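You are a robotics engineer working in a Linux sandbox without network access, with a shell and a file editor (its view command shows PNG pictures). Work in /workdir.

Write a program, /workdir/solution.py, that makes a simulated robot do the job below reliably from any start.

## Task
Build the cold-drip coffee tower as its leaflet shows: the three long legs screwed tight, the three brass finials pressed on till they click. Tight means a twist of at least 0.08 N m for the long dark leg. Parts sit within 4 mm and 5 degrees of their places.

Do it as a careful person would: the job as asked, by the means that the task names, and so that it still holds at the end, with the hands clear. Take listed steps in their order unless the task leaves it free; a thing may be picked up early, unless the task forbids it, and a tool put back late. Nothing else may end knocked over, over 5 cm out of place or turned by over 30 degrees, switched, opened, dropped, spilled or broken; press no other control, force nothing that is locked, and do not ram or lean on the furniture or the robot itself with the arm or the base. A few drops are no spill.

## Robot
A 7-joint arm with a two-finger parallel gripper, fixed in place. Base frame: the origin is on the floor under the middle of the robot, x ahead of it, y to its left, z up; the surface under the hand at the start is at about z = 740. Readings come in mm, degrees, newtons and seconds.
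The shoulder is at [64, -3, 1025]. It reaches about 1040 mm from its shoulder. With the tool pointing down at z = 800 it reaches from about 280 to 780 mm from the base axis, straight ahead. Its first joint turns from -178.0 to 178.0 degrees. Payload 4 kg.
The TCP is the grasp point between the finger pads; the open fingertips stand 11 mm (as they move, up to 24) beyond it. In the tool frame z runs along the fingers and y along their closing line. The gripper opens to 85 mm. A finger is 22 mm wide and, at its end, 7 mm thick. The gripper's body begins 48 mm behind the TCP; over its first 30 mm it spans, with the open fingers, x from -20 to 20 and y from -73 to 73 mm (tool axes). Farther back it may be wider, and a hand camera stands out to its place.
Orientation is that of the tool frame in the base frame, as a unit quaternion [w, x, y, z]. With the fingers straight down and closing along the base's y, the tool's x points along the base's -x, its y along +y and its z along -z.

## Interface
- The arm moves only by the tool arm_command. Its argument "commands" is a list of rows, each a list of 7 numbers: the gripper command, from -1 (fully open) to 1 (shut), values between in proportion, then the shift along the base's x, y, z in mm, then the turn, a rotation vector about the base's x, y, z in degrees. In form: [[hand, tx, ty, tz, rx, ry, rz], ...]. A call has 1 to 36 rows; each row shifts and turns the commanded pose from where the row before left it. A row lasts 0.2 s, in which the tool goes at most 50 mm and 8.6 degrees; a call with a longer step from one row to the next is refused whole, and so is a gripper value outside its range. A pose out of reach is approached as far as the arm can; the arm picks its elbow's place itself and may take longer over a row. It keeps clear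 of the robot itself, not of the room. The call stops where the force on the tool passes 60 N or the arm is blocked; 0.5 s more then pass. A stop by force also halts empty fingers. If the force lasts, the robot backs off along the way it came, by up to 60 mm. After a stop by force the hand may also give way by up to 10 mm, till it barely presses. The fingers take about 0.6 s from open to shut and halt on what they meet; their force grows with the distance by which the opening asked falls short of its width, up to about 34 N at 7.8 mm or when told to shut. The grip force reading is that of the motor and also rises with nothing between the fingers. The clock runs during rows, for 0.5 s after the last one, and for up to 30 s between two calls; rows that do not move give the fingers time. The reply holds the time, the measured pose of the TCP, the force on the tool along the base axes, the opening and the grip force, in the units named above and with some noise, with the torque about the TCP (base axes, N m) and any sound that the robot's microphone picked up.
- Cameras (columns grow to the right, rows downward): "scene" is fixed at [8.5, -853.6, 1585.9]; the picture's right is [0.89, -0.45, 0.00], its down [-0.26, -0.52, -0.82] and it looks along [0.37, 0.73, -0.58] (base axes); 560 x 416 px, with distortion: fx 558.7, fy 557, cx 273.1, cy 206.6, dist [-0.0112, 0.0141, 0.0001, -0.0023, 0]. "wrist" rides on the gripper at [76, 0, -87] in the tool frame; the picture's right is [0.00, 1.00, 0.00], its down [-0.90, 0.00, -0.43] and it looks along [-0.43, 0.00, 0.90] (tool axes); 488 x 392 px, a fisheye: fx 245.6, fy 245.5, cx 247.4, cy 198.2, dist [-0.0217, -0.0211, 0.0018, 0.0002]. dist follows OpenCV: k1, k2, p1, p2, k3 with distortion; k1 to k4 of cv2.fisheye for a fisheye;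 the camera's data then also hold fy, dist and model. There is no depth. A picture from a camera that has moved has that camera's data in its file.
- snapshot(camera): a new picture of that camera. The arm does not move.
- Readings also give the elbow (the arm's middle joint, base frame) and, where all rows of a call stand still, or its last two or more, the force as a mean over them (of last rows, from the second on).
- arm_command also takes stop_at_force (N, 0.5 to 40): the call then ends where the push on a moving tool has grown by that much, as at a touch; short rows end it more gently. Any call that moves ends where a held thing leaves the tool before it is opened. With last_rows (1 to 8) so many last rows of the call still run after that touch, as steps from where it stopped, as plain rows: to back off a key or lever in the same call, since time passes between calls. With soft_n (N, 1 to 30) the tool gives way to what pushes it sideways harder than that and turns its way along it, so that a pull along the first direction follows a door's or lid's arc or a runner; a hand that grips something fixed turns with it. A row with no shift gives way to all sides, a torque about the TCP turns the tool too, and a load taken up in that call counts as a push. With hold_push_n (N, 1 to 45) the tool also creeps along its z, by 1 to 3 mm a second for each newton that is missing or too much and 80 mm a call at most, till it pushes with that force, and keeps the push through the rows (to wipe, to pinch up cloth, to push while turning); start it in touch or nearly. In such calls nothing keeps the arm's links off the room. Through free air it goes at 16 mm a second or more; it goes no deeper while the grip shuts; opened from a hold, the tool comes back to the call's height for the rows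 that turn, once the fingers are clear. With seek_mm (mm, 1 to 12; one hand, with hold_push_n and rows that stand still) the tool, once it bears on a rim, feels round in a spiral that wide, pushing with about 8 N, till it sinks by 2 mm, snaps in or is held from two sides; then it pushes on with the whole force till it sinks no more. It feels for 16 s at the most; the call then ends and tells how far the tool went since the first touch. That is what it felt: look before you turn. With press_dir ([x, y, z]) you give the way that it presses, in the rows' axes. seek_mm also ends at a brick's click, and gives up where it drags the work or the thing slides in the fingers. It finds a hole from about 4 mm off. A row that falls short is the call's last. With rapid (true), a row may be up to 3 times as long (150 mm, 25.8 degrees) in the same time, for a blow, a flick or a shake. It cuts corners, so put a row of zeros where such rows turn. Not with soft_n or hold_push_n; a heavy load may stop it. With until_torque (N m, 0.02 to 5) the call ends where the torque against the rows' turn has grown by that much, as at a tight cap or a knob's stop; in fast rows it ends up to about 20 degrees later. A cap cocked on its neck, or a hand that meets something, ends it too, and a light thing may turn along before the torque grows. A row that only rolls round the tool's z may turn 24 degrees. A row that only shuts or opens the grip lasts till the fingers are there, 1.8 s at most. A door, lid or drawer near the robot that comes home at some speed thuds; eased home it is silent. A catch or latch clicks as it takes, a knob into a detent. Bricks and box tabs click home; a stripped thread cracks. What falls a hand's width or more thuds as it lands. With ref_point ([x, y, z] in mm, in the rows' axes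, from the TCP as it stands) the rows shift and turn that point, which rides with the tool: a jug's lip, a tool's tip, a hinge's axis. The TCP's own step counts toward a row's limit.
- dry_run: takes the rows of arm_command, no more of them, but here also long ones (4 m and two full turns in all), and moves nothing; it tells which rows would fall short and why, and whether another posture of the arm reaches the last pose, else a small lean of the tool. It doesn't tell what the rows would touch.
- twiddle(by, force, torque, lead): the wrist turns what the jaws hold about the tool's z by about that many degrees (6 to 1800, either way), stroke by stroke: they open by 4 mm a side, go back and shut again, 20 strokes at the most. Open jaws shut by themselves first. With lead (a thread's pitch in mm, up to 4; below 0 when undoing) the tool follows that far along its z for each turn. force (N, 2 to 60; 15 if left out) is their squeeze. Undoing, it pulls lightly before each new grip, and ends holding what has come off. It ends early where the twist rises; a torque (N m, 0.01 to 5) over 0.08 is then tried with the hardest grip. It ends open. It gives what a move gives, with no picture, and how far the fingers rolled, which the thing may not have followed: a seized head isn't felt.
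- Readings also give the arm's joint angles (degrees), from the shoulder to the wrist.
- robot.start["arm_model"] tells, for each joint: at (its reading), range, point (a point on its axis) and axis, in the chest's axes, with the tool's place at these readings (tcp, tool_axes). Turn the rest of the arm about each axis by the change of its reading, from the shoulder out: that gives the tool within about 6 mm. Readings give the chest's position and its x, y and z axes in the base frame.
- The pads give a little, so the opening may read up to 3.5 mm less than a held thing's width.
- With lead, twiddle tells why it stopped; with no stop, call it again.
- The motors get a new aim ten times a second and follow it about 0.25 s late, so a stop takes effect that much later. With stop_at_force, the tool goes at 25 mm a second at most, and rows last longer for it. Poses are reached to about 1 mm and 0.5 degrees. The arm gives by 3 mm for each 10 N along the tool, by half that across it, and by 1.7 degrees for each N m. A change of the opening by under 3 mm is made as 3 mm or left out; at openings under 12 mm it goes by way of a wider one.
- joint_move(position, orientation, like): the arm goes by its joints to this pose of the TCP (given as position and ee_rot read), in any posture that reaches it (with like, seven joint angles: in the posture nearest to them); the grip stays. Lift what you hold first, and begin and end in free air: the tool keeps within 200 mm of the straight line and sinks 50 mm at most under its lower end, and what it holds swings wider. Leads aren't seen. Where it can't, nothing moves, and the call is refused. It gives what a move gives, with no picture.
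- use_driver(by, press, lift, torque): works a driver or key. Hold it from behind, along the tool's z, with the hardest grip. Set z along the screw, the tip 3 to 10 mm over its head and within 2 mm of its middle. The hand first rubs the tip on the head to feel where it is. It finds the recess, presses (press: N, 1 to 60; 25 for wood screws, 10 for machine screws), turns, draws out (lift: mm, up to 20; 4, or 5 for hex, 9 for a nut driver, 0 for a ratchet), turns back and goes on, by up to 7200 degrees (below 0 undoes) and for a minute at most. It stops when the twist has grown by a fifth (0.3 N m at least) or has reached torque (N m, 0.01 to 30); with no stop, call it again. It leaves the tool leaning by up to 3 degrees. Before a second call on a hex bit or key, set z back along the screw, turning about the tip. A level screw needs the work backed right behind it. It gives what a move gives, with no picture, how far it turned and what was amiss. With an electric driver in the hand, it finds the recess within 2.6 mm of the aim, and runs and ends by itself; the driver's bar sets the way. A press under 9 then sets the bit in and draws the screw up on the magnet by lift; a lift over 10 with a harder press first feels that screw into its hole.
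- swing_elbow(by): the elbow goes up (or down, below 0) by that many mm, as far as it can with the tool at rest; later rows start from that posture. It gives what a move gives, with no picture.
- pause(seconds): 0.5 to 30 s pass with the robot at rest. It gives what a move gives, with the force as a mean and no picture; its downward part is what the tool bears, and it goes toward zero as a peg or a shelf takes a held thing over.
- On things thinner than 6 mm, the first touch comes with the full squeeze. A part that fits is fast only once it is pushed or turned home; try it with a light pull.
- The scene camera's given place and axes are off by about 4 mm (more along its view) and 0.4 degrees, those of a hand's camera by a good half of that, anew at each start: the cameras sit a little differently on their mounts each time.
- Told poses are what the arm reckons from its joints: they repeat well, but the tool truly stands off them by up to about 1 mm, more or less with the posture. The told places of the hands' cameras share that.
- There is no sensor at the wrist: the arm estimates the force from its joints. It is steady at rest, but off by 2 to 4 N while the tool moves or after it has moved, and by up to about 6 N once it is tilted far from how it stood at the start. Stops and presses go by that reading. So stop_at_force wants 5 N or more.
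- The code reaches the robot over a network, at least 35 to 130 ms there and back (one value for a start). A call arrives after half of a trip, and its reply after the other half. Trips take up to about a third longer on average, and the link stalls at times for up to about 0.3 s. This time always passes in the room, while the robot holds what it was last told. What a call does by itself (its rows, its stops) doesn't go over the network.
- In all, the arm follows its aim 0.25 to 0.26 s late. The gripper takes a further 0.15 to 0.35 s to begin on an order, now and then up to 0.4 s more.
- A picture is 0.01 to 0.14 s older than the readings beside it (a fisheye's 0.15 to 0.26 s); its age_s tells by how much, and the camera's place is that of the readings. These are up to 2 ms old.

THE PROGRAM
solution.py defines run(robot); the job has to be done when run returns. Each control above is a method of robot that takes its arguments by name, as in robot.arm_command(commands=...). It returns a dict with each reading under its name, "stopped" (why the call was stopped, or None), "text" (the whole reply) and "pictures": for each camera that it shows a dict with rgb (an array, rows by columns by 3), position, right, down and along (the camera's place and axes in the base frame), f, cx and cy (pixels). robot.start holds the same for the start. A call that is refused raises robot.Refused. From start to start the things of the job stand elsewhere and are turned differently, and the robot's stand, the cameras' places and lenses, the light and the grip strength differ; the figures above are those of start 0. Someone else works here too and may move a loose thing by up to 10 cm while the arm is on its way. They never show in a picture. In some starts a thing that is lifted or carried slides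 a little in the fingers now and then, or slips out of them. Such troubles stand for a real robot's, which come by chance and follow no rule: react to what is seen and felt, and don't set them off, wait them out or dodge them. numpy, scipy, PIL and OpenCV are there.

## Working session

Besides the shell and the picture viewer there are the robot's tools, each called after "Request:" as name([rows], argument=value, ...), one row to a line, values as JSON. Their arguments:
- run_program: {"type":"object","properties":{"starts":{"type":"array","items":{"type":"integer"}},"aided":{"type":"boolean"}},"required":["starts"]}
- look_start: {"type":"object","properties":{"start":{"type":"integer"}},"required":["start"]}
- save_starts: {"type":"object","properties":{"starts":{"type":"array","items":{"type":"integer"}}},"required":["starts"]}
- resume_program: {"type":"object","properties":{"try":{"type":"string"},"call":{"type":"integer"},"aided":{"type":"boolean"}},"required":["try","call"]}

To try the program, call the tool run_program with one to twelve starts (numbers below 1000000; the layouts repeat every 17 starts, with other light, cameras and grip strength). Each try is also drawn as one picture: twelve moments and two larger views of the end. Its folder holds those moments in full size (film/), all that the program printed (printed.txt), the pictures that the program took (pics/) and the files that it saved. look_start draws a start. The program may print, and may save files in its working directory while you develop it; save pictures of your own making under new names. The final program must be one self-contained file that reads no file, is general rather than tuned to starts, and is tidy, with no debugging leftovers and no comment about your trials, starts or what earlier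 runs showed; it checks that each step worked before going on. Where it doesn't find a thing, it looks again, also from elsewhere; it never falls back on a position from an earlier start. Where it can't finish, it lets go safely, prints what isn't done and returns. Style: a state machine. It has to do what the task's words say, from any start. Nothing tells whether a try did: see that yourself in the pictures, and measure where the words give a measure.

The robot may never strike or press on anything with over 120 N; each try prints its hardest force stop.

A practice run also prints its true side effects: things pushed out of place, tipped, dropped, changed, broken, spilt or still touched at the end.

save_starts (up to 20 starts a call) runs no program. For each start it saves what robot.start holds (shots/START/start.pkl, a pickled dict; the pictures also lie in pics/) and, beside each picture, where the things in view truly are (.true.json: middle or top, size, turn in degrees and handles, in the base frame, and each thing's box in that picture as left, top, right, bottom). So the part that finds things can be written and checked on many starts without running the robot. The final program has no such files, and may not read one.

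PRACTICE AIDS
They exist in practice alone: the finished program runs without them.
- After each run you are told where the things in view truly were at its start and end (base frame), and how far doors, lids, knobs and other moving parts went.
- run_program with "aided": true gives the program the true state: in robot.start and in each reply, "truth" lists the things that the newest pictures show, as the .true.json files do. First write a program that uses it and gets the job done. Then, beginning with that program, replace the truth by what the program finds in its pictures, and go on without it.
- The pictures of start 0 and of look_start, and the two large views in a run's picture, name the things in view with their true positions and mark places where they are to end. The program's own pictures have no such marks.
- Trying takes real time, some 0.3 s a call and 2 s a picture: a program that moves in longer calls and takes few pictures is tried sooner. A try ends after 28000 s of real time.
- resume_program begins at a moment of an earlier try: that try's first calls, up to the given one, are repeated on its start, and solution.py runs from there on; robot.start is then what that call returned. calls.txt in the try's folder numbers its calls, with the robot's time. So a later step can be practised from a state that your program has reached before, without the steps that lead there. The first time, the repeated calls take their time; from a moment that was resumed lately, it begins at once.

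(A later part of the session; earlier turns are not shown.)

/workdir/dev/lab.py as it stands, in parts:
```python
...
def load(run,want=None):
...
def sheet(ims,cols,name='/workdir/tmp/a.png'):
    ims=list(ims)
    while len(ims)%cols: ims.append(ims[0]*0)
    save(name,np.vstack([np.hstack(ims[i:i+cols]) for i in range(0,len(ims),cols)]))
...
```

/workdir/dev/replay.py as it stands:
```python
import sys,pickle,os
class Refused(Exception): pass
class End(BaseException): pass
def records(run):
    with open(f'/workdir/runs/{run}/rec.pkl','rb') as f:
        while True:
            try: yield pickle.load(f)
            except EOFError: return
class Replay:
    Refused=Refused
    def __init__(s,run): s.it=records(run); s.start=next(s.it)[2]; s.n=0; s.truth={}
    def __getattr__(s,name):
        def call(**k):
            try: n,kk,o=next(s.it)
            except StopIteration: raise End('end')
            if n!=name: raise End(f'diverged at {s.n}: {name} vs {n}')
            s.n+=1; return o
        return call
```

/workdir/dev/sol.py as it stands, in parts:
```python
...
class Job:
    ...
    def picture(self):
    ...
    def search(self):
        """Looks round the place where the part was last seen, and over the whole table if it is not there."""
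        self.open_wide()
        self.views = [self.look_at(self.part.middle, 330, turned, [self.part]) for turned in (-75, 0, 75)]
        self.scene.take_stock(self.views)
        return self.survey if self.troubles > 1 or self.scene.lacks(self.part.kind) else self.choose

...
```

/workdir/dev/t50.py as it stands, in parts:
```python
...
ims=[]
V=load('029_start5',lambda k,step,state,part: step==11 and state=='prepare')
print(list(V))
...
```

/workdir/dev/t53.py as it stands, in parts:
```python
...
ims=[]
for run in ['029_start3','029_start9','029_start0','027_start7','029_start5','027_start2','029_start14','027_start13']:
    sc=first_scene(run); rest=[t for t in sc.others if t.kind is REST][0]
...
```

Request:
run_program(starts=[25,26,17,18,21,22])

```text
start 25: the program ran to its end; ended at 2192 s after 1074 calls; force stops 0; side effects: none; picture: runs/030_start25/film.png
truly, at the start (base frame, mm): walnut plate middle [706.0, 111.0, 762.0], turned -133.0 degrees; walnut plate middle [830.0, -5.0, 762.0], turned -133.0 degrees; short black post middle [493.0, -284.0, 806.0], turned -130.0 degrees; short black post middle [458.0, -326.0, 806.0], turned -130.0 degrees; short black post middle [423.0, -368.0, 806.0], turned -130.0 degrees; red banded beaker middle [406.0, -168.0, 777.0], turned -152.0 degrees; red funnel lid middle [616.0, -525.0, 747.0], turned -114.0 degrees; green flanged cylinder middle [660.0, -31.0, 769.0], turned 23.0 degrees; stalked filter disc middle [424.0, -497.0, 775.0], turned 6.0 degrees; blue banded tank middle [471.0, -42.0, 780.0], turned -38.0 degrees; blue tank lid middle [256.0, -405.0, 747.0], turned 131.0 degrees; valve pin middle [309.0, -219.0, 804.0], turned -158.0 degrees; long dark leg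 middle [547.0, -328.0, 824.0], turned -130.0 degrees; brass finial middle [506.0, -108.0, 750.0], turned -148.0 degrees; long dark leg middle [512.0, -371.0, 824.0], turned -130.0 degrees; brass finial middle [587.0, -441.0, 750.0], turned 12.0 degrees
truly, at the end (base frame, mm): walnut plate middle [588.0, -171.0, 975.0], turned -135.0 degrees; walnut plate middle [588.0, -172.0, 882.0], turned -135.0 degrees; short black post middle [621.0, -204.0, 938.0], turned -175.0 degrees; short black post middle [513.0, -180.0, 938.0], turned -160.0 degrees; short black post middle [598.0, -96.0, 938.0], turned -99.0 degrees; red banded beaker middle [579.0, -164.0, 800.0], turned -152.0 degrees; green flanged cylinder middle [579.0, -163.0, 895.0], turned 8.0 degrees; blue banded tank middle [580.0, -163.0, 1003.0], turned -50.0 degrees; blue tank lid middle [581.0, -162.0, 1045.0], turned 177.0 degrees; valve pin middle [581.0, -162.0, 1017.0], turned -128.0 degrees; long dark leg middle [621.0, -204.0, 834.0], turned -159.0 degrees; brass finial middle [621.0, -204.0, 990.0], turned 167.0 degrees; long dark leg middle [512.0, -180.0, 834.0], turned -159.0 degrees; brass finial middle [598.0, -96.0, 990.0], turned 41.0 degrees; long dark leg middle [598.0, -96.0, 834.0], turned -99.0 degrees; brass finial middle [513.0, -180.0, 990.0], turned 63.0 degrees
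trouble with part 4: the red banded beaker is not where it was
trouble with part 8: the arm was stopped on its way: stopped in row 5: the held thing left the tool; the commanded pose is now the measured one
the tower is built

start 26: the program ran to its end; ended at 2413 s after 1323 calls; force stops 0; side effects: none; picture: runs/030_start26/film.png
truly, at the start (base frame, mm): walnut plate middle [538.0, 521.0, 762.0], turned -99.0 degrees; walnut plate middle [706.0, 495.0, 762.0], turned -99.0 degrees; short black post middle [670.0, 43.0, 806.0], turned -101.0 degrees; short black post middle [659.0, -11.0, 806.0], turned -101.0 degrees; short black post middle [649.0, -65.0, 806.0], turned -101.0 degrees; red banded beaker middle [735.0, 346.0, 777.0], turned 84.0 degrees; red funnel lid middle [629.0, -182.0, 747.0], turned -27.0 degrees; green flanged cylinder middle [611.0, 332.0, 769.0], turned 168.0 degrees; stalked filter disc middle [817.0, -67.0, 775.0], turned -2.0 degrees; blue banded tank middle [491.0, 366.0, 780.0], turned 173.0 degrees; blue tank lid middle [463.0, -97.0, 747.0], turned 171.0 degrees; valve pin middle [492.0, 114.0, 804.0], turned -89.0 degrees; long dark leg middle [738.0, 30.0, 824.0], turned -101.0 degrees; brass finial middle [516.0, 224.0, 750.0], turned 79.0 degrees; long dark leg middle [728.0, -25.0, 824.0], turned -101.0 degrees; brass finial middle [749.0, 156.0, 750.0], turned 69.0 degrees
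truly, at the end (base frame, mm): walnut plate middle [638.0, 196.0, 975.0], turned -90.0 degrees; walnut plate middle [638.0, 195.0, 882.0], turned -90.0 degrees; short black post middle [684.0, 195.0, 938.0], turned -146.0 degrees; short black post middle [591.0, 136.0, 938.0], turned -131.0 degrees; short black post middle [591.0, 256.0, 938.0], turned -71.0 degrees; red banded beaker middle [625.0, 195.0, 800.0], turned 12.0 degrees; green flanged cylinder middle [626.0, 195.0, 895.0], turned 64.0 degrees; stalked filter disc middle [626.0, 195.0, 905.0], turned 13.0 degrees; blue banded tank middle [627.0, 195.0, 1003.0], turned 142.0 degrees; blue tank lid middle [627.0, 195.0, 1045.0], turned -159.0 degrees; valve pin middle [626.0, 195.0, 1017.0], turned -118.0 degrees; long dark leg middle [684.0, 195.0, 834.0], turned -141.0 degrees; brass finial middle [591.0, 136.0, 990.0], turned 34.0 degrees; long dark leg middle [591.0, 135.0, 834.0], turned -130.0 degrees; brass finial middle [591.0, 256.0, 990.0], turned 115.0 degrees; long dark leg middle [591.0, 255.0, 834.0], turned -71.0 degrees
the tower is built

start 17: the program ran to its end; ended at 2050 s after 1002 calls; force stops 0; side effects: none; picture: runs/030_start17/film.png
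truly, at the start (base frame, mm): walnut plate middle [385.0, 465.0, 762.0], turned -88.0 degrees; walnut plate middle [555.0, 470.0, 762.0], turned -88.0 degrees; short black post middle [587.0, 8.0, 806.0], turned -94.0 degrees; short black post middle [583.0, -47.0, 806.0], turned -94.0 degrees; short black post middle [580.0, -102.0, 806.0], turned -94.0 degrees; red banded beaker middle [362.0, 195.0, 777.0], turned 97.0 degrees; red funnel lid middle [372.0, -186.0, 747.0], turned 72.0 degrees; green flanged cylinder middle [458.0, 305.0, 769.0], turned 111.0 degrees; stalked filter disc middle [634.0, 105.0, 775.0], turned -26.0 degrees; blue banded tank middle [560.0, 342.0, 780.0], turned -13.0 degrees; blue tank lid middle [440.0, -94.0, 747.0], turned -66.0 degrees; valve pin middle [337.0, -9.0, 804.0], turned -118.0 degrees; long dark leg middle [657.0, 4.0, 824.0], turned -94.0 degrees; brass finial middle [291.0, -90.0, 750.0], turned 9.0 degrees; long dark leg middle [653.0, -51.0, 824.0], turned -94.0 degrees; brass finial middle [286.0, 94.0, 750.0], turned -138.0 degrees
truly, at the end (base frame, mm): walnut plate middle [487.0, 145.0, 975.0], turned -90.0 degrees; walnut plate middle [487.0, 145.0, 882.0], turned -90.0 degrees; short black post middle [440.0, 85.0, 938.0], turned -18.0 degrees; short black post middle [440.0, 205.0, 938.0], turned -48.0 degrees; red banded beaker middle [475.0, 145.0, 800.0], turned 53.0 degrees; green flanged cylinder middle [475.0, 145.0, 895.0], turned 95.0 degrees; stalked filter disc middle [475.0, 144.0, 905.0], turned -21.0 degrees; blue banded tank middle [475.0, 145.0, 1003.0], turned -27.0 degrees; blue tank lid middle [476.0, 145.0, 1045.0], turned -35.0 degrees; valve pin middle [476.0, 145.0, 1017.0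], turned -109.0 degrees; long dark leg middle [533.0, 145.0, 834.0], turned -137.0 degrees; brass finial middle [440.0, 205.0, 990.0], turned 57.0 degrees; long dark leg middle [440.0, 85.0, 834.0], turned -18.0 degrees; brass finial middle [440.0, 85.0, 990.0], turned -152.0 degrees; long dark leg middle [440.0, 205.0, 834.0], turned -48.0 degrees; brass finial middle [533.0, 146.0, 990.0], turned 106.0 degrees
the tower is built

start 18: the program ran to its end; ended at 3289 s after 1640 calls; force stops 0; side effects: none; picture: runs/030_start18/film.png
truly, at the start (base frame, mm): walnut plate middle [420.0, 397.0, 762.0], turned -88.0 degrees; walnut plate middle [590.0, 403.0, 762.0], turned -88.0 degrees; short black post middle [565.0, -48.0, 806.0], turned -88.0 degrees; short black post middle [567.0, -103.0, 806.0], turned -88.0 degrees; short black post middle [569.0, -158.0, 806.0], turned -88.0 degrees; red banded beaker middle [398.0, 38.0, 777.0], turned 177.0 degrees; red funnel lid middle [337.0, -281.0, 747.0], turned 66.0 degrees; green flanged cylinder middle [693.0, 248.0, 769.0], turned -39.0 degrees; stalked filter disc middle [364.0, -112.0, 775.0], turned -173.0 degrees; blue banded tank middle [394.0, 251.0, 780.0], turned 169.0 degrees; blue tank lid middle [725.0, -128.0, 747.0], turned 26.0 degrees; valve pin middle [454.0, -81.0, 804.0], turned -99.0 degrees; long dark leg middle [634.0, -46.0, 824.0], turned -88.0 degrees; brass finial middle [340.0, 113.0, 750.0], turned -139.0 degrees; long dark leg middle [637.0, -101.0, 824.0], turned -88.0 degrees; brass finial middle [432.0, -223.0, 750.0], turned 161.0 degrees
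truly, at the end (base frame, mm): walnut plate middle [536.0, 94.0, 975.0], turned -90.0 degrees; walnut plate middle [538.0, 95.0, 882.0], turned -90.0 degrees; short black post middle [490.0, 35.0, 938.0], turned -28.0 degrees; short black post middle [490.0, 155.0, 938.0], turned -60.0 degrees; red banded beaker middle [526.0, 95.0, 800.0], turned 147.0 degrees; green flanged cylinder middle [527.0, 95.0, 895.0], turned -54.0 degrees; stalked filter disc middle [527.0, 95.0, 905.0], turned -146.0 degrees; blue banded tank middle [525.0, 95.0, 1003.0], turned 159.0 degrees; blue tank lid middle [525.0, 95.0, 1045.0], turned 54.0 degrees; valve pin middle [562.0, 103.0, 1053.0], turned -57.0 degrees; brass finial middle [490.0, 35.0, 990.0], turned -153.0 degrees; long dark leg middle [490.0, 35.0, 834.0], turned -27.0 degrees; brass finial middle [490.0, 155.0, 990.0], turned -153.0 degrees; long dark leg middle [490.0, 155.0, 834.0], turned -62.0 degrees; brass finial middle [584.0, 95.0, 990.0], turned 92.0 degrees; wooden needle stand middle [458.0, -70.0, 775.0], turned -89.0 degrees
trouble with part 8: the arm was stopped on its way: stopped in row 6: the held thing left the tool; the commanded pose is now the measured one
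trouble with part 10: the arm was stopped on its way: stopped in row 5: the held thing left the tool; the commanded pose is now the measured one
trouble with part 18: the arm was stopped on its way: stopped in row 6: the held thing left the tool; the commanded pose is now the measured one
trouble with part 18: the valve pin is not where it was
trouble with part 18: the valve pin is not where it was
trouble with part 18: the valve pin is not where it was
trouble with part 18: the valve pin is not where it was
trouble with part 18: the valve pin is not where it was
trouble with part 18: the valve pin is not where it was
the tower is built

start 21: the program ran to its end; ended at 2204 s after 1112 calls; force stops 0; side effects: none; picture: runs/030_start21/film.png
truly, at the start (base frame, mm): walnut plate middle [385.0, 533.0, 762.0], turned -94.0 degrees; walnut plate middle [555.0, 522.0, 762.0], turned -94.0 degrees; short black post middle [465.0, 57.0, 806.0], turned -87.0 degrees; short black post middle [469.0, 2.0, 806.0], turned -87.0 degrees; short black post middle [472.0, -53.0, 806.0], turned -87.0 degrees; red banded beaker middle [471.0, 349.0, 777.0], turned 24.0 degrees; red funnel lid middle [411.0, -134.0, 747.0], turned 26.0 degrees; green flanged cylinder middle [320.0, 203.0, 769.0], turned 118.0 degrees; stalked filter disc middle [771.0, 9.0, 775.0], turned 43.0 degrees; blue banded tank middle [365.0, 300.0, 780.0], turned 174.0 degrees; blue tank lid middle [298.0, 94.0, 747.0], turned 1.0 degrees; valve pin middle [352.0, -9.0, 804.0], turned -89.0 degrees; long dark leg middle [535.0, 61.0, 824.0], turned -87.0 degrees; brass finial middle [305.0, 396.0, 750.0], turned 29.0 degrees; long dark leg middle [539.0, 6.0, 824.0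], turned -87.0 degrees; brass finial middle [309.0, -114.0, 750.0], turned 71.0 degrees
truly, at the end (base frame, mm): walnut plate middle [486.0, 195.0, 975.0], turned -90.0 degrees; walnut plate middle [487.0, 196.0, 882.0], turned -90.0 degrees; short black post middle [533.0, 195.0, 938.0], turned -132.0 degrees; short black post middle [439.0, 135.0, 938.0], turned -12.0 degrees; short black post middle [440.0, 255.0, 938.0], turned -56.0 degrees; red banded beaker middle [474.0, 195.0, 800.0], turned -21.0 degrees; green flanged cylinder middle [475.0, 196.0, 895.0], turned 103.0 degrees; blue banded tank middle [474.0, 194.0, 1003.0], turned 99.0 degrees; blue tank lid middle [475.0, 195.0, 1045.0], turned -23.0 degrees; valve pin middle [475.0, 194.0, 1017.0], turned -59.0 degrees; long dark leg middle [532.0, 195.0, 834.0], turned -132.0 degrees; brass finial middle [440.0, 255.0, 990.0], turned -1.0 degrees; long dark leg middle [439.0, 135.0, 834.0], turned -132.0 degrees; brass finial middle [439.0, 135.0, 990.0], turned 87.0 degrees; long dark leg middle [440.0, 255.0, 834.0], turned -56.0 degrees; brass finial middle [533.0, 195.0, 990.0], turned -68.0 degrees
trouble with part 14: the arm was stopped on its way: stopped in row 6: the held thing left the tool; the commanded pose is now the measured one
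trouble with part 14: the arm was stopped on its way: stopped in row 24: the held thing left the tool; the commanded pose is now the measured one
the tower is built

start 22: the program ran to its end; ended at 2030 s after 1050 calls; force stops 0; side effects: none; picture: runs/030_start22/film.png
truly, at the start (base frame, mm): walnut plate middle [378.0, 504.0, 762.0], turned -86.0 degrees; walnut plate middle [548.0, 515.0, 762.0], turned -86.0 degrees; short black post middle [513.0, 13.0, 806.0], turned -91.0 degrees; short black post middle [512.0, -42.0, 806.0], turned -91.0 degrees; short black post middle [510.0, -97.0, 806.0], turned -91.0 degrees; red banded beaker middle [503.0, 360.0, 777.0], turned 71.0 degrees; red funnel lid middle [350.0, 118.0, 747.0], turned 116.0 degrees; green flanged cylinder middle [399.0, 209.0, 769.0], turned 8.0 degrees; stalked filter disc middle [596.0, -169.0, 775.0], turned -166.0 degrees; blue banded tank middle [409.0, 356.0, 780.0], turned 162.0 degrees; blue tank lid middle [425.0, -150.0, 747.0], turned -87.0 degrees; valve pin middle [413.0, 1.0, 804.0], turned -63.0 degrees; long dark leg middle [582.0, 12.0, 824.0], turned -91.0 degrees; brass finial middle [429.0, 144.0, 750.0], turned -75.0 degrees; long dark leg middle [581.0, -43.0, 824.0], turned -91.0 degrees; brass finial middle [321.0, -139.0, 750.0], turned -115.0 degrees
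truly, at the end (base frame, mm): walnut plate middle [538.0, 196.0, 975.0], turned -90.0 degrees; walnut plate middle [538.0, 195.0, 882.0], turned -90.0 degrees; short black post middle [491.0, 135.0, 938.0], turned -16.0 degrees; short black post middle [491.0, 255.0, 938.0], turned -46.0 degrees; red banded beaker middle [525.0, 196.0, 800.0], turned 27.0 degrees; green flanged cylinder middle [527.0, 196.0, 895.0], turned -37.0 degrees; stalked filter disc middle [527.0, 197.0, 905.0], turned -135.0 degrees; blue banded tank middle [527.0, 196.0, 1003.0], turned 133.0 degrees; blue tank lid middle [528.0, 196.0, 1045.0], turned -57.0 degrees; valve pin middle [528.0, 195.0, 1017.0], turned -47.0 degrees; brass finial middle [491.0, 135.0, 990.0], turned -150.0 degrees; long dark leg middle [491.0, 135.0, 834.0], turned -15.0 degrees; brass finial middle [491.0, 255.0, 990.0], turned -25.0 degrees; long dark leg middle [491.0, 255.0, 834.0], turned -46.0 degrees; brass finial middle [584.0, 196.0, 990.0], turned -73.0 degrees; wooden needle stand middle [413.0, 1.0, 775.0], turned -63.0 degrees
the tower is built
```

View /workdir/runs/030_start18/film.png

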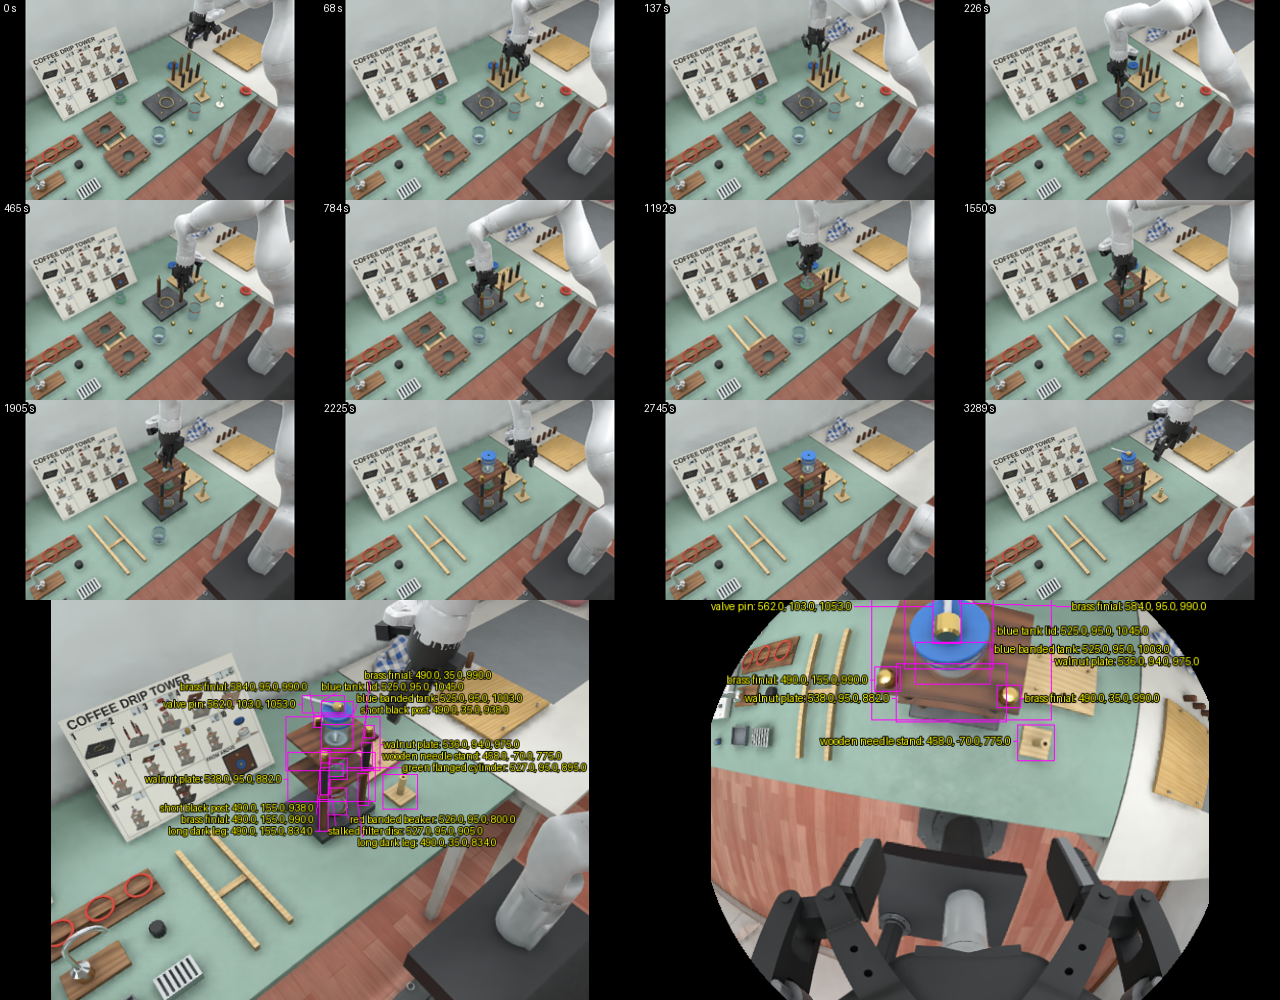

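```bash
cd /workdir/runs/030_start18; ls; ls pics | tail -5; ls pics | wc -l; ls film; grep -n "left the tool" calls.txt | cut -c1-250; tail -n 8 calls.txt | cut -c1-200
```

```text
calls.txt
film
film.png
pics
printed.txt
solution.py
979_wrist.png
987_wrist.json
987_wrist.png
993_wrist.json
993_wrist.png
516
00_0s.png
01_68s.png
02_137s.png
03_226s.png
04_465s.png
05_784s.png
06_1192s.png
07_1550s.png
08_1905s.png
09_2225s.png
10_2745s.png
11_3289s.png
1633 3272.9 s arm_command
1634 3276.9 s arm_command
1635 3277.9 s arm_command
1636 3277.9 s snapshot
1637 3283.7 s arm_command
1638 3284.6 s arm_command
1639 3284.7 s snapshot
1640 3289.3 s arm_command
```

```bash
cd /workdir/runs/030_start18; awk '$2>2150 && $4=="snapshot" {printf "%s:%s ", $1,$2}' calls.txt; echo; cat pics/993_wrist.json | head -c 700; cd /workdir/dev; cat > pics.py <<'E'
import sys,glob,re,cv2,numpy as np
run=sys.argv[1]; a,b=int(sys.argv[2]),int(sys.argv[3]); cols=int(sys.argv[4]) if len(sys.argv)>4 else 6; sc=float(sys.argv[5]) if len(sys.argv)>5 else .66
F=sorted((int(re.search(r'(\d+)_wrist',f)[1]),f) for f in glob.glob(f'/workdir/runs/{run}/pics/*_wrist.png'))
ims=[]
for n,f in F:
    if a<=n<=b: im=cv2.resize(cv2.imread(f),None,fx=sc,fy=sc,interpolation=cv2.INTER_AREA); cv2.putText(im,str(n),(3,14),0,.5,(0,255,255),1); ims.append(im)
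while len(ims)%cols: ims.append(ims[0]*0)
cv2.imwrite('/workdir/tmp/a.png',np.vstack([np.hstack(ims[i:i+cols]) for i in range(0,len(ims),cols)]))
E
python pics.py 030_start18 1570 1640 5 0.8
```

```text
1105:2160.1 1112:2171.9 1115:2177.1 1118:2183.8 1123:2217.3 1126:2224.8 1129:2233.4 1136:2253.8 1139:2259.7 1142:2266.1 1148:2302.6 1151:2305.3 1154:2307.9 1157:2310.5 1160:2313.1 1163:2316.2 1166:2319.2 1169:2322.3 1172:2325.4 1175:2328.4 1178:2331.5 1184:2350.3 1187:2356.8 1190:2365.0 1197:2384.7 1200:2390.7 1203:2397.3 1209:2436.4 1212:2438.9 1215:2441.7 1218:2444.4 1221:2447.0 1224:2450.2 1227:2453.4 1230:2456.6 1233:2459.7 1236:2462.9 1239:2465.8 1245:2486.6 1248:2493.8 1251:2501.2 1258:2526.1 1261:2531.8 1264:2538.4 1270:2576.4 1273:2579.2 1276:2581.7 1279:2584.3 1282:2587.0 1285:2590.3 1288:2593.4 1291:2596.6 1294:2599.6 1297:2602.7 1300:2605.7 1306:2623.9 1309:2631.3 1312:2639.5 1319:2658.3 1322:2661.9 1326:2671.6 1332:2708.7 1335:2711.4 1338:2714.1 1341:2716.7 1344:2719.3 1347:2722.4 1350:2725.5 1353:2728.6 1356:2731.6 1359:2734.7 1362:2737.9 1368:2756.6 1371:2764.0 1374:2772.3 1381:2792.0 1384:2796.4 1387:2805.2 1393:2842.2 1396:2845.0 1399:2847.5 1402:2850.3 1405:2852.8 1408:2856.0 1411:2858.9 1414:2862.1 1417:2865.0 1420:2868.1 1423:2871.1 1429:2890.6 1432:2899.0 1435:2907.0 1442:2926.5 1445:2932.4 1448:2938.2 1454:2976.1 1457:2978.8 1460:2981.4 1463:2984.1 1466:2986.7 1469:2989.8 1472:2992.8 1475:2995.8 1478:2998.8 1481:3001.7 1484:3004.7 1490:3023.8 1493:3027.8 1497:3037.9 1501:3054.6 1522:3074.9 1529:3088.2 1555:3128.9 1636:3277.9 1639:3284.7 
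{"position": [563.3, 173.2, 1140.5], "right": [0.2547, -0.9671, -0.0001], "down": [-0.8755, -0.2306, 0.4247], "along": [-0.4107, -0.108, -0.9054], "f": 245.6, "cx": 247.4, "cy": 198.2, "fy": 245.5, "dist": [-0.0217, -0.0211, 0.0018, 0.0002], "model": "fisheye", "age_s": 0.259}
```

View /workdir/tmp/a.png

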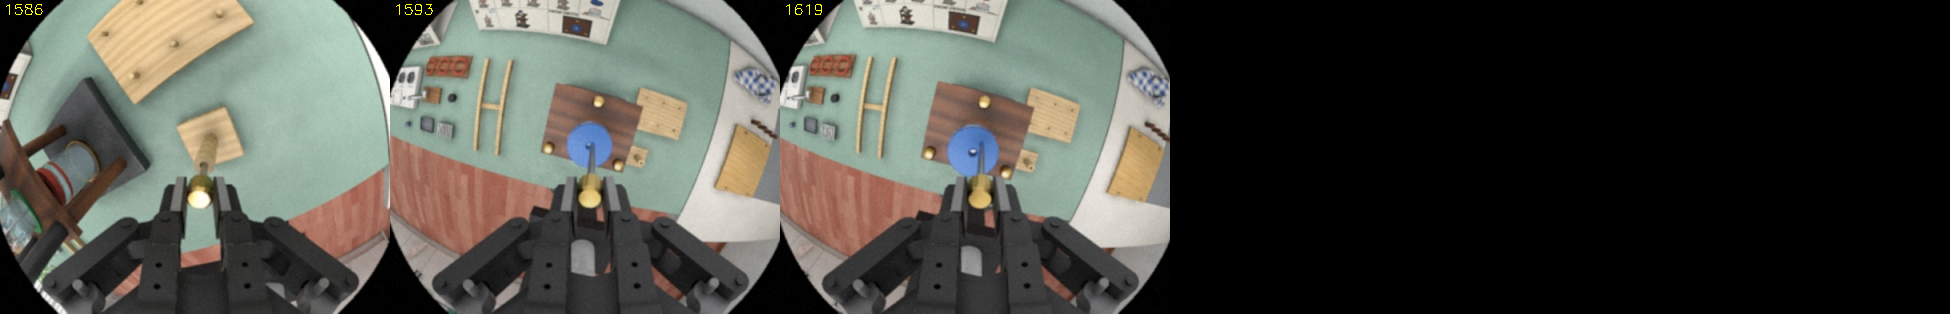

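```bash
cd /workdir/dev; python pics.py 030_start18 1170 1210 5 0.8; cp ../tmp/a.png ../tmp/b.png; python pics.py 030_start18 1550 1720 5 0.8
```

```text
(no output)
```

View /workdir/tmp/b.png

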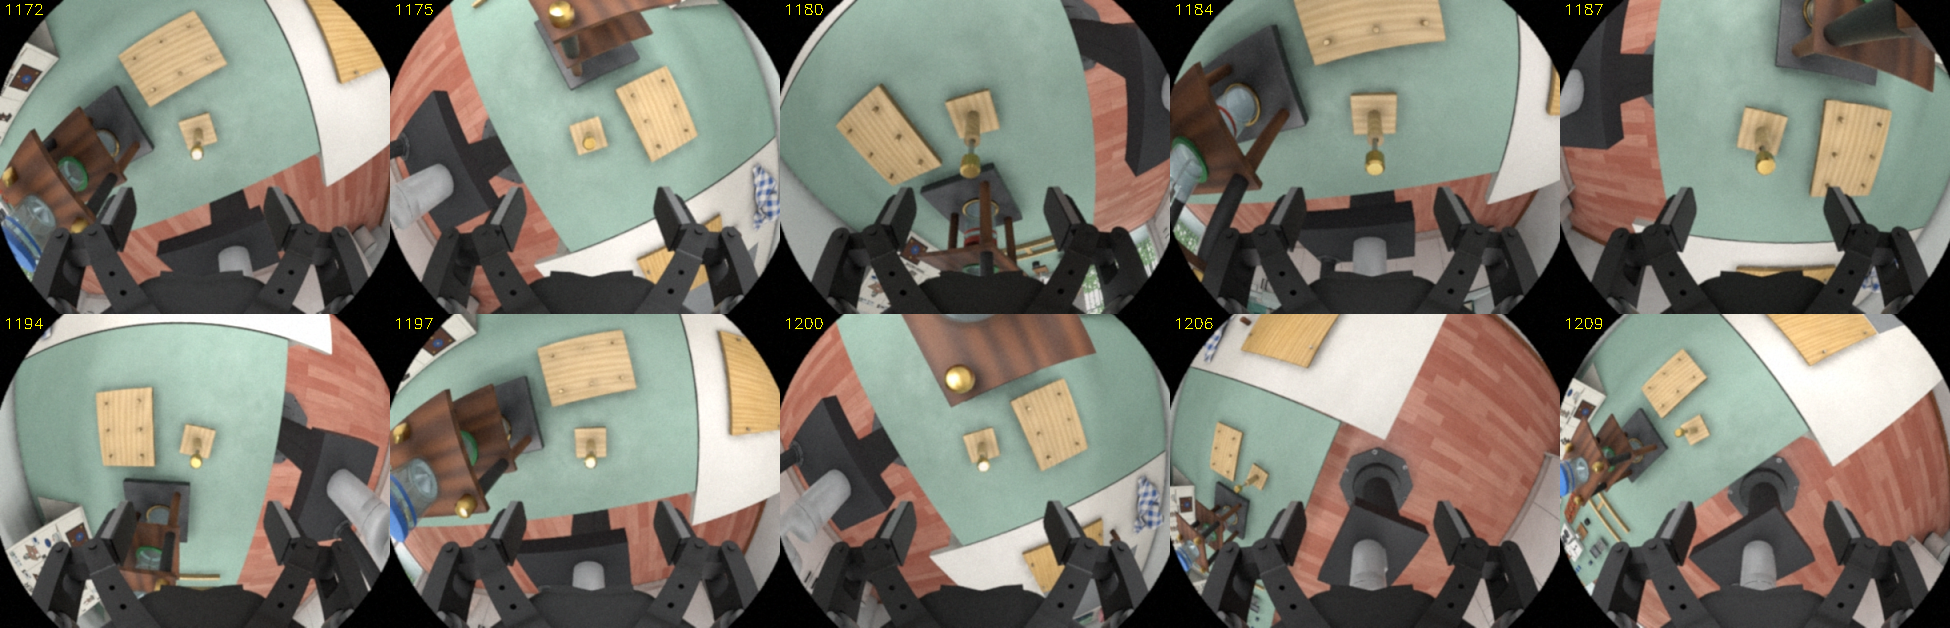

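View /workdir/tmp/a.png

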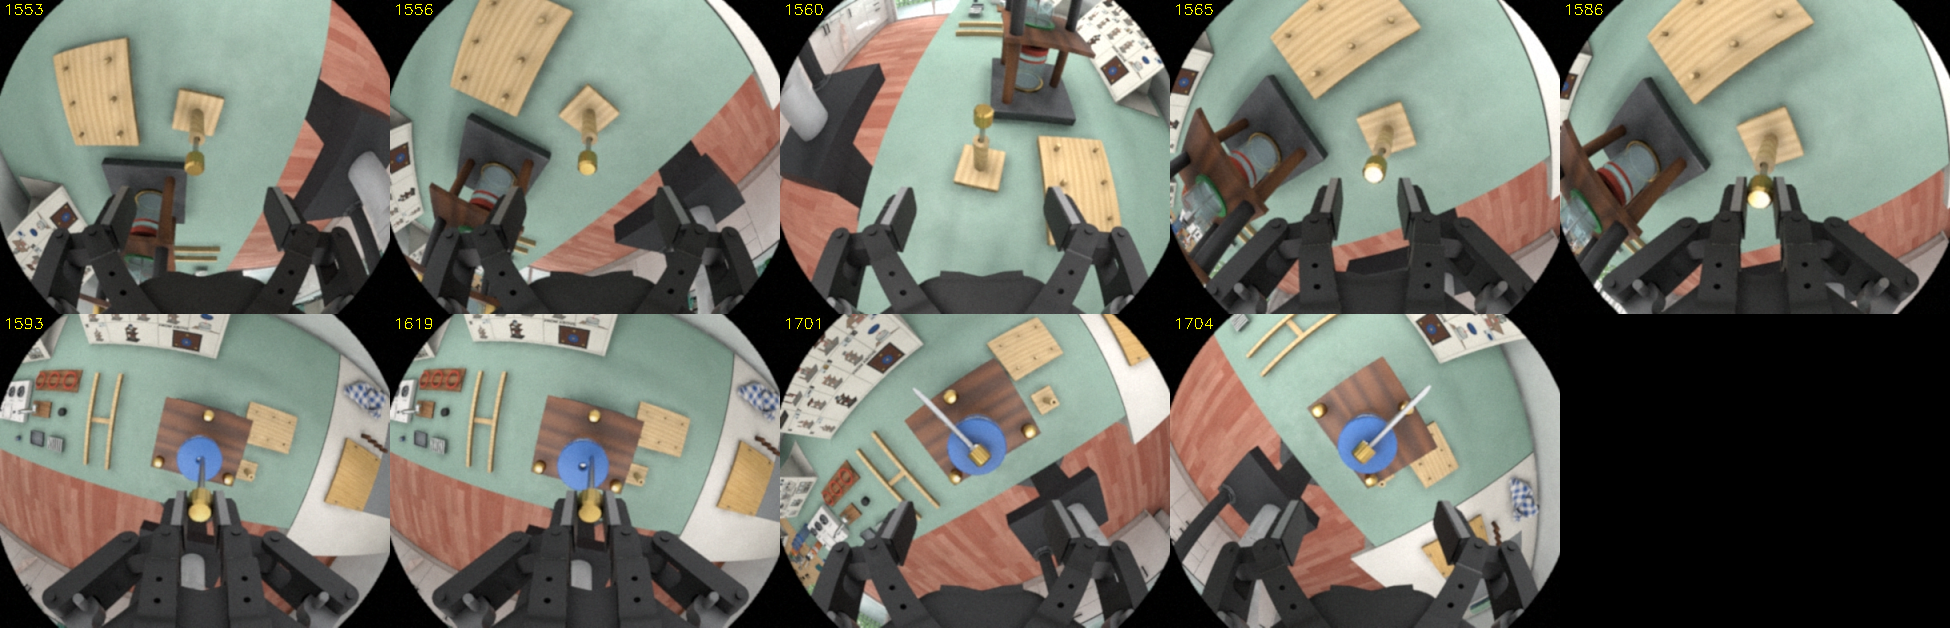

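```bash
cd /workdir/dev; cat > t55.py <<'E'
from lab import *
ims=[]
def crop(rgb,label):
    im=cv2.resize(rgb[150:270,207:287],None,fx=4,fy=4,interpolation=cv2.INTER_CUBIC); cv2.putText(im,label,(3,14),0,.5,(255,255,0),1); return im
for n in (1586,1593,1619): ims.append(crop(cv2.imread(f'/workdir/runs/030_start18/pics/{n}_wrist.png')[...,::-1],str(n)))
for run in ('020_start12','020_start13','020_start14','019_start2','029_start5','029_start14','027_start7','025_start12','017_start0'):
    V=load(run,lambda n,step,state,part: step==17 and state in('carry',))
    for v in list(V.values())[-1:]: ims.append(crop(v.picture['rgb'],f'{run[:3]}_{run[9:]}#{v.n}'))
sheet(ims,6)
E
python t55.py; grep -h -A12 "\[17\] check" ../runs/0{17,19,20,29}*/log.txt | grep "match valve" | cut -c1-110 | awk 'NR%2' | head -30
```

```text
    match valve pin 1 v 2 [-0.4 -0.2  0.2] [0.1 0.7 0. ] 40/72 -> [474.  142.2 972.2]
    match valve pin 1 v 2 [-0.2 -0.1  0.3] [0.1 0.1 0. ] 40/72 -> [479.1 194.9 972.3]
    match valve pin 1 v 2 [-0.7  0.1 -0.2] [-0.7  1.3  0. ] 72/72 -> [622.8  97.4 964.4]
    match valve pin 1 v 2 [-0.  -0.   0.2] [-0.3  1.1  0. ] 59/72 -> [ 579.7 -162.5  964.7]
    match valve pin 1 v 2 [ 0.1 -0.2 -0.1] [-0. -0.  0.] 57/72 -> [473.1 195.2 964.4]
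    match valve pin 1 v 2 [-0.8 -0.3  0.2] [-0.1  0.5  0. ] 58/72 -> [522.7  93.6 964.7]
    match valve pin 1 v 2 [-1.  -0.9 -0.1] [-0.5  1.   0. ] 72/72 -> [622.4 195.2 964.4]
    match valve pin 1 v 2 [-0.1 -0.3  0.2] [-0.6  1.   0. ] 57/72 -> [524.  144.1 964.7]
    match valve pin 1 v 2 [-0.3 -0.1  0. ] [0.3 0.2 0. ] 57/72 -> [575.5  94.8 964.5]
    match valve pin 1 v 2 [-0.5 -0.3 -0.1] [-0.1  1.7  0. ] 72/72 -> [574.8 195.2 964.4]
    match valve pin 1 v 2 [ 0.2 -0.2 -0. ] [0.5 0.8 0. ] 53/72 -> [526.7 245.8 964.5]
    match valve pin 1 v 2 [-1.1 -0.6  0. ] [-0.7  1.4  0. ] 72/72 -> [571.5 295.4 964.5]
    match valve pin 1 v 2 [-0.1  0.2  0. ] [0.3 0.7 0. ] 57/72 -> [574.4  95.1 964.5]
    match valve pin 1 v 2 [-0.2  0.3  0. ] [-0.5  0.2  0. ] 59/72 -> [525.9 194.7 964.5]
```

View /workdir/tmp/a.png

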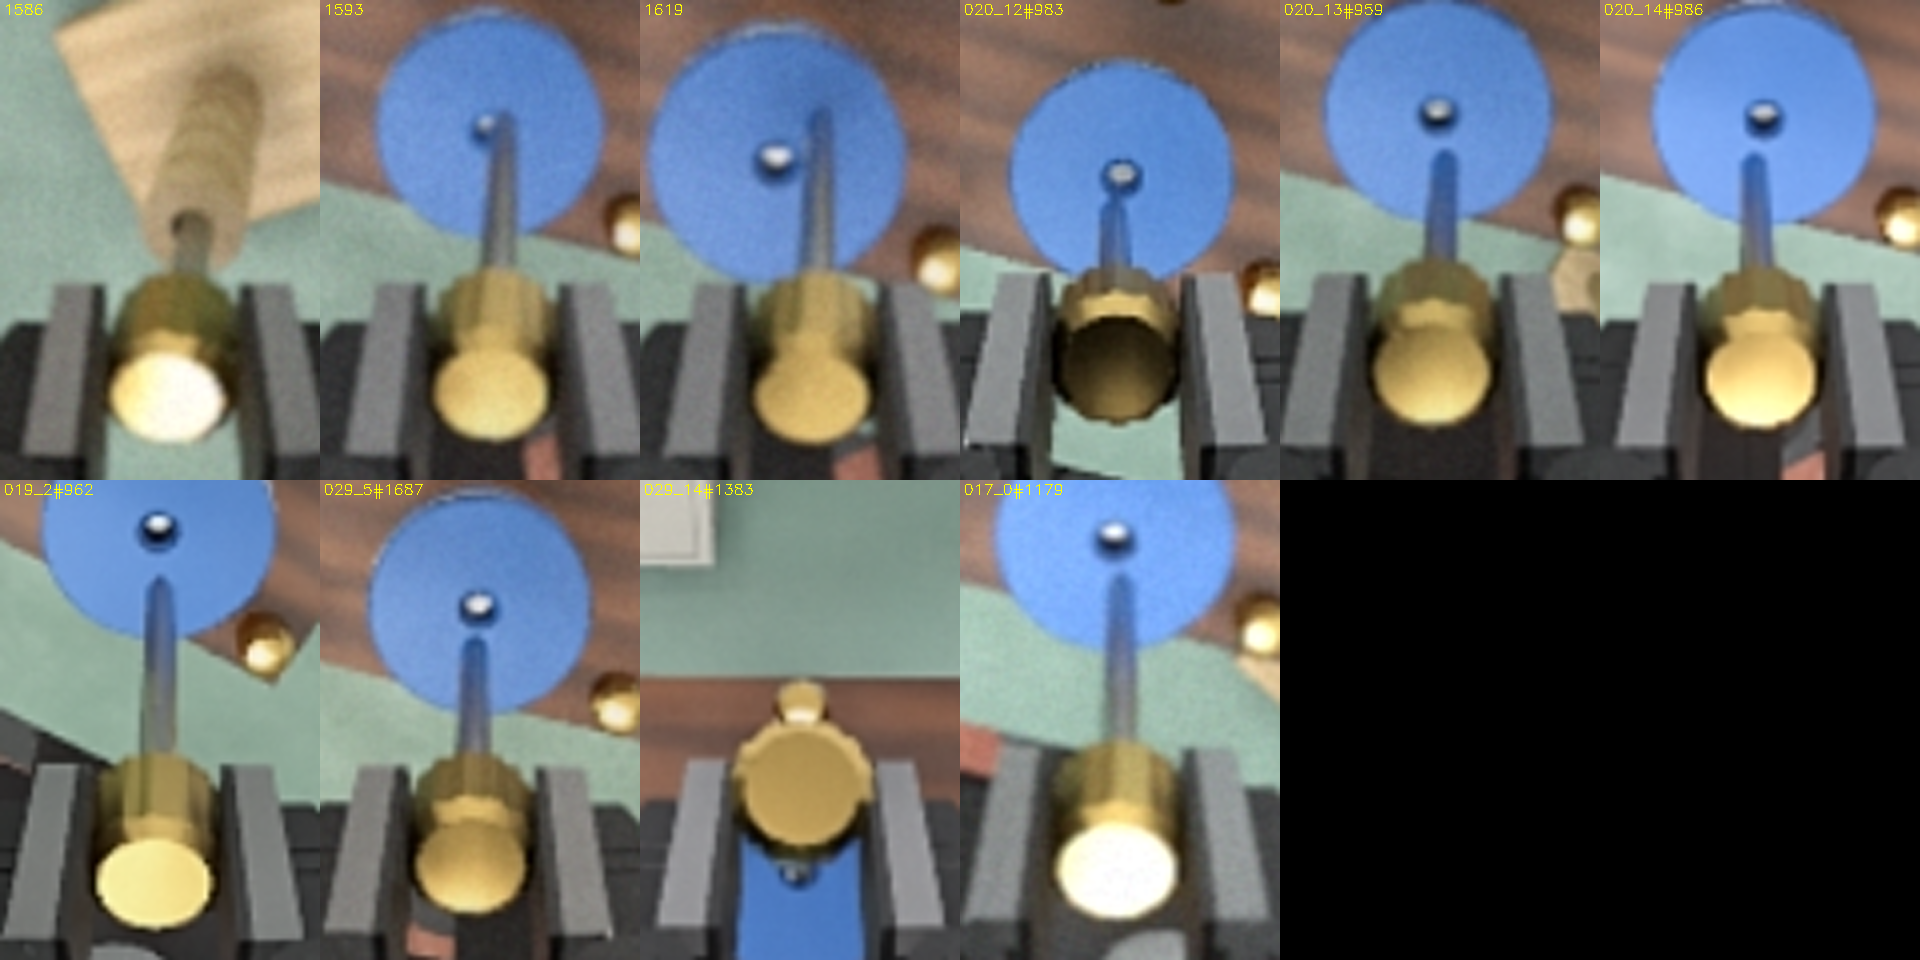

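```bash
cd /workdir/dev; ls *.py | grep -v "^t[0-9]" | tr '\n' ' '; for r in 013_start0 014_start0 023_start8 028_start4; do echo; echo $r; ls ../runs/$r | tr '\n' ' '; done; echo; tail -n 32 ../runs/023_start8/solution.py | cut -c1-200; head -c 600 ../runs/030_start18/printed.txt; head -12 ../runs/030_start18/calls.txt; ls ../runs/030_start18/pics | sort -n | head -44 | grep png | tr '\n' ' '
```

```text
arm0.py bench.py bundle.py calls.py col.py collect1.py common.py crops.py data.py drop.py drop2.py drop2_tail.py drop_tail.py dump018.py ed.py flip.py flip_tail.py hook.py lab.py lim_tail.py m1.py m2.py meas.py mkcases.py mkset.py mkset_f.py nip.py nip_tail.py old7.py pics.py q.py reg.py replay.py sol.py sol_018.py v.py 
013_start0
calls.txt film film.png log.txt pics printed.txt solution.py 
014_start0
calls.txt film film.png log.txt pics printed.txt rec.pkl solution.py 
023_start8
calls.txt film film.png log.txt pics printed.txt rec.pkl solution.py 
028_start4
calls.txt film film.png log.txt pics printed.txt rec.pkl solution.py 
Scene.identify=identify
JOB=[]
def run(robot):
    job=Job(robot if type(robot).__name__=='Replay' else Rec(robot)); t=time.time(); JOB.append(job)
    try: job.run()
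    except Exception: dbg(traceback.format_exc()); raise
    import resource; dbg('real',time.time()-t,'calls',job.robot.n,'MB',resource.getrusage(resource.RUSAGE_SELF).ru_maxrss//1000)
_send=Arm.send
def send(self,steps,**o):
    r=_send(self,steps,**o)
    if len(steps)==2 and steps[0][2]==-2: dbg('      push',self.pose.p[2].round(1),self.force,self.heard)
    return r
Arm.send=send

def yaw_now(job,tag):
    r=job.robot.snapshot(camera='wrist'); T=r['truth']; T=T['things'] if isinstance(T,dict) else T
    s=job.scene.seat().p; x=min([t for t in T if 'leg' in t['name']],key=lambda t:np.linalg.norm(t['centre'][:2]-s[:2]))
    job.arm.note(job.robot.pause(seconds=0.6))
    dbg('NIP',tag,'leg yaw',x['yaw'],x['foot_top_z'],'tool yaw',round(job.arm.pose.yaw,1),'tz',job.arm.reading['ft_torque'][2],'open',job.arm.opening)
_s2=Arm.send
def send2(self,steps,**o):
    nip=len(steps)==8 and tuple(steps[0])==(0,0,0,0,0,-4)
    if nip: yaw_now(JOB[0],'before')
    r=_s2(self,steps,**o)
    if nip:
        yaw_now(JOB[0],'nip 24')
        _s2(self,[(0,0,0,0,0,-4)]*6+[np.zeros(6)]*2); yaw_now(JOB[0],'nip 48')
        self.grip(28); yaw_now(JOB[0],'opened')
    return r
Arm.send=send2
_c=Job.choose
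Job.choose=lambda self: None if len(self.scene.built)==3 else _c(self)
trouble with part 8: the arm was stopped on its way: stopped in row 6: the held thing left the tool; the commanded pose is now the measured one
trouble with part 10: the arm was stopped on its way: stopped in row 5: the held thing left the tool; the commanded pose is now the measured one
trouble with part 18: the arm was stopped on its way: stopped in row 6: the held thing left the tool; the commanded pose is now the measured one
trouble with part 18: the valve pin is not where it was
trouble with part 18: the valve pin is not where it was
trouble with part 18: the valve pin is not where it wa1 1.3 s arm_command
2 9.7 s joint_move
3 10.6 s arm_command
4 11.6 s arm_command
5 11.6 s snapshot
6 13.2 s arm_command
7 14.1 s arm_command
8 14.2 s snapshot
9 15.9 s arm_command
10 16.9 s arm_command
11 16.9 s snapshot
12 18.5 s arm_command
000_scene.png 000_wrist.png 006_wrist.png 009_wrist.png 013_wrist.png 016_wrist.png 020_wrist.png 023_wrist.png 027_wrist.png 030_wrist.png 034_wrist.png 037_wrist.png 041_wrist.png 048_wrist.png 052_wrist.png 056_wrist.png 060_wrist.png 063_wrist.png 067_wrist.png 074_wrist.png 079_wrist.png 103_wrist.png 
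```

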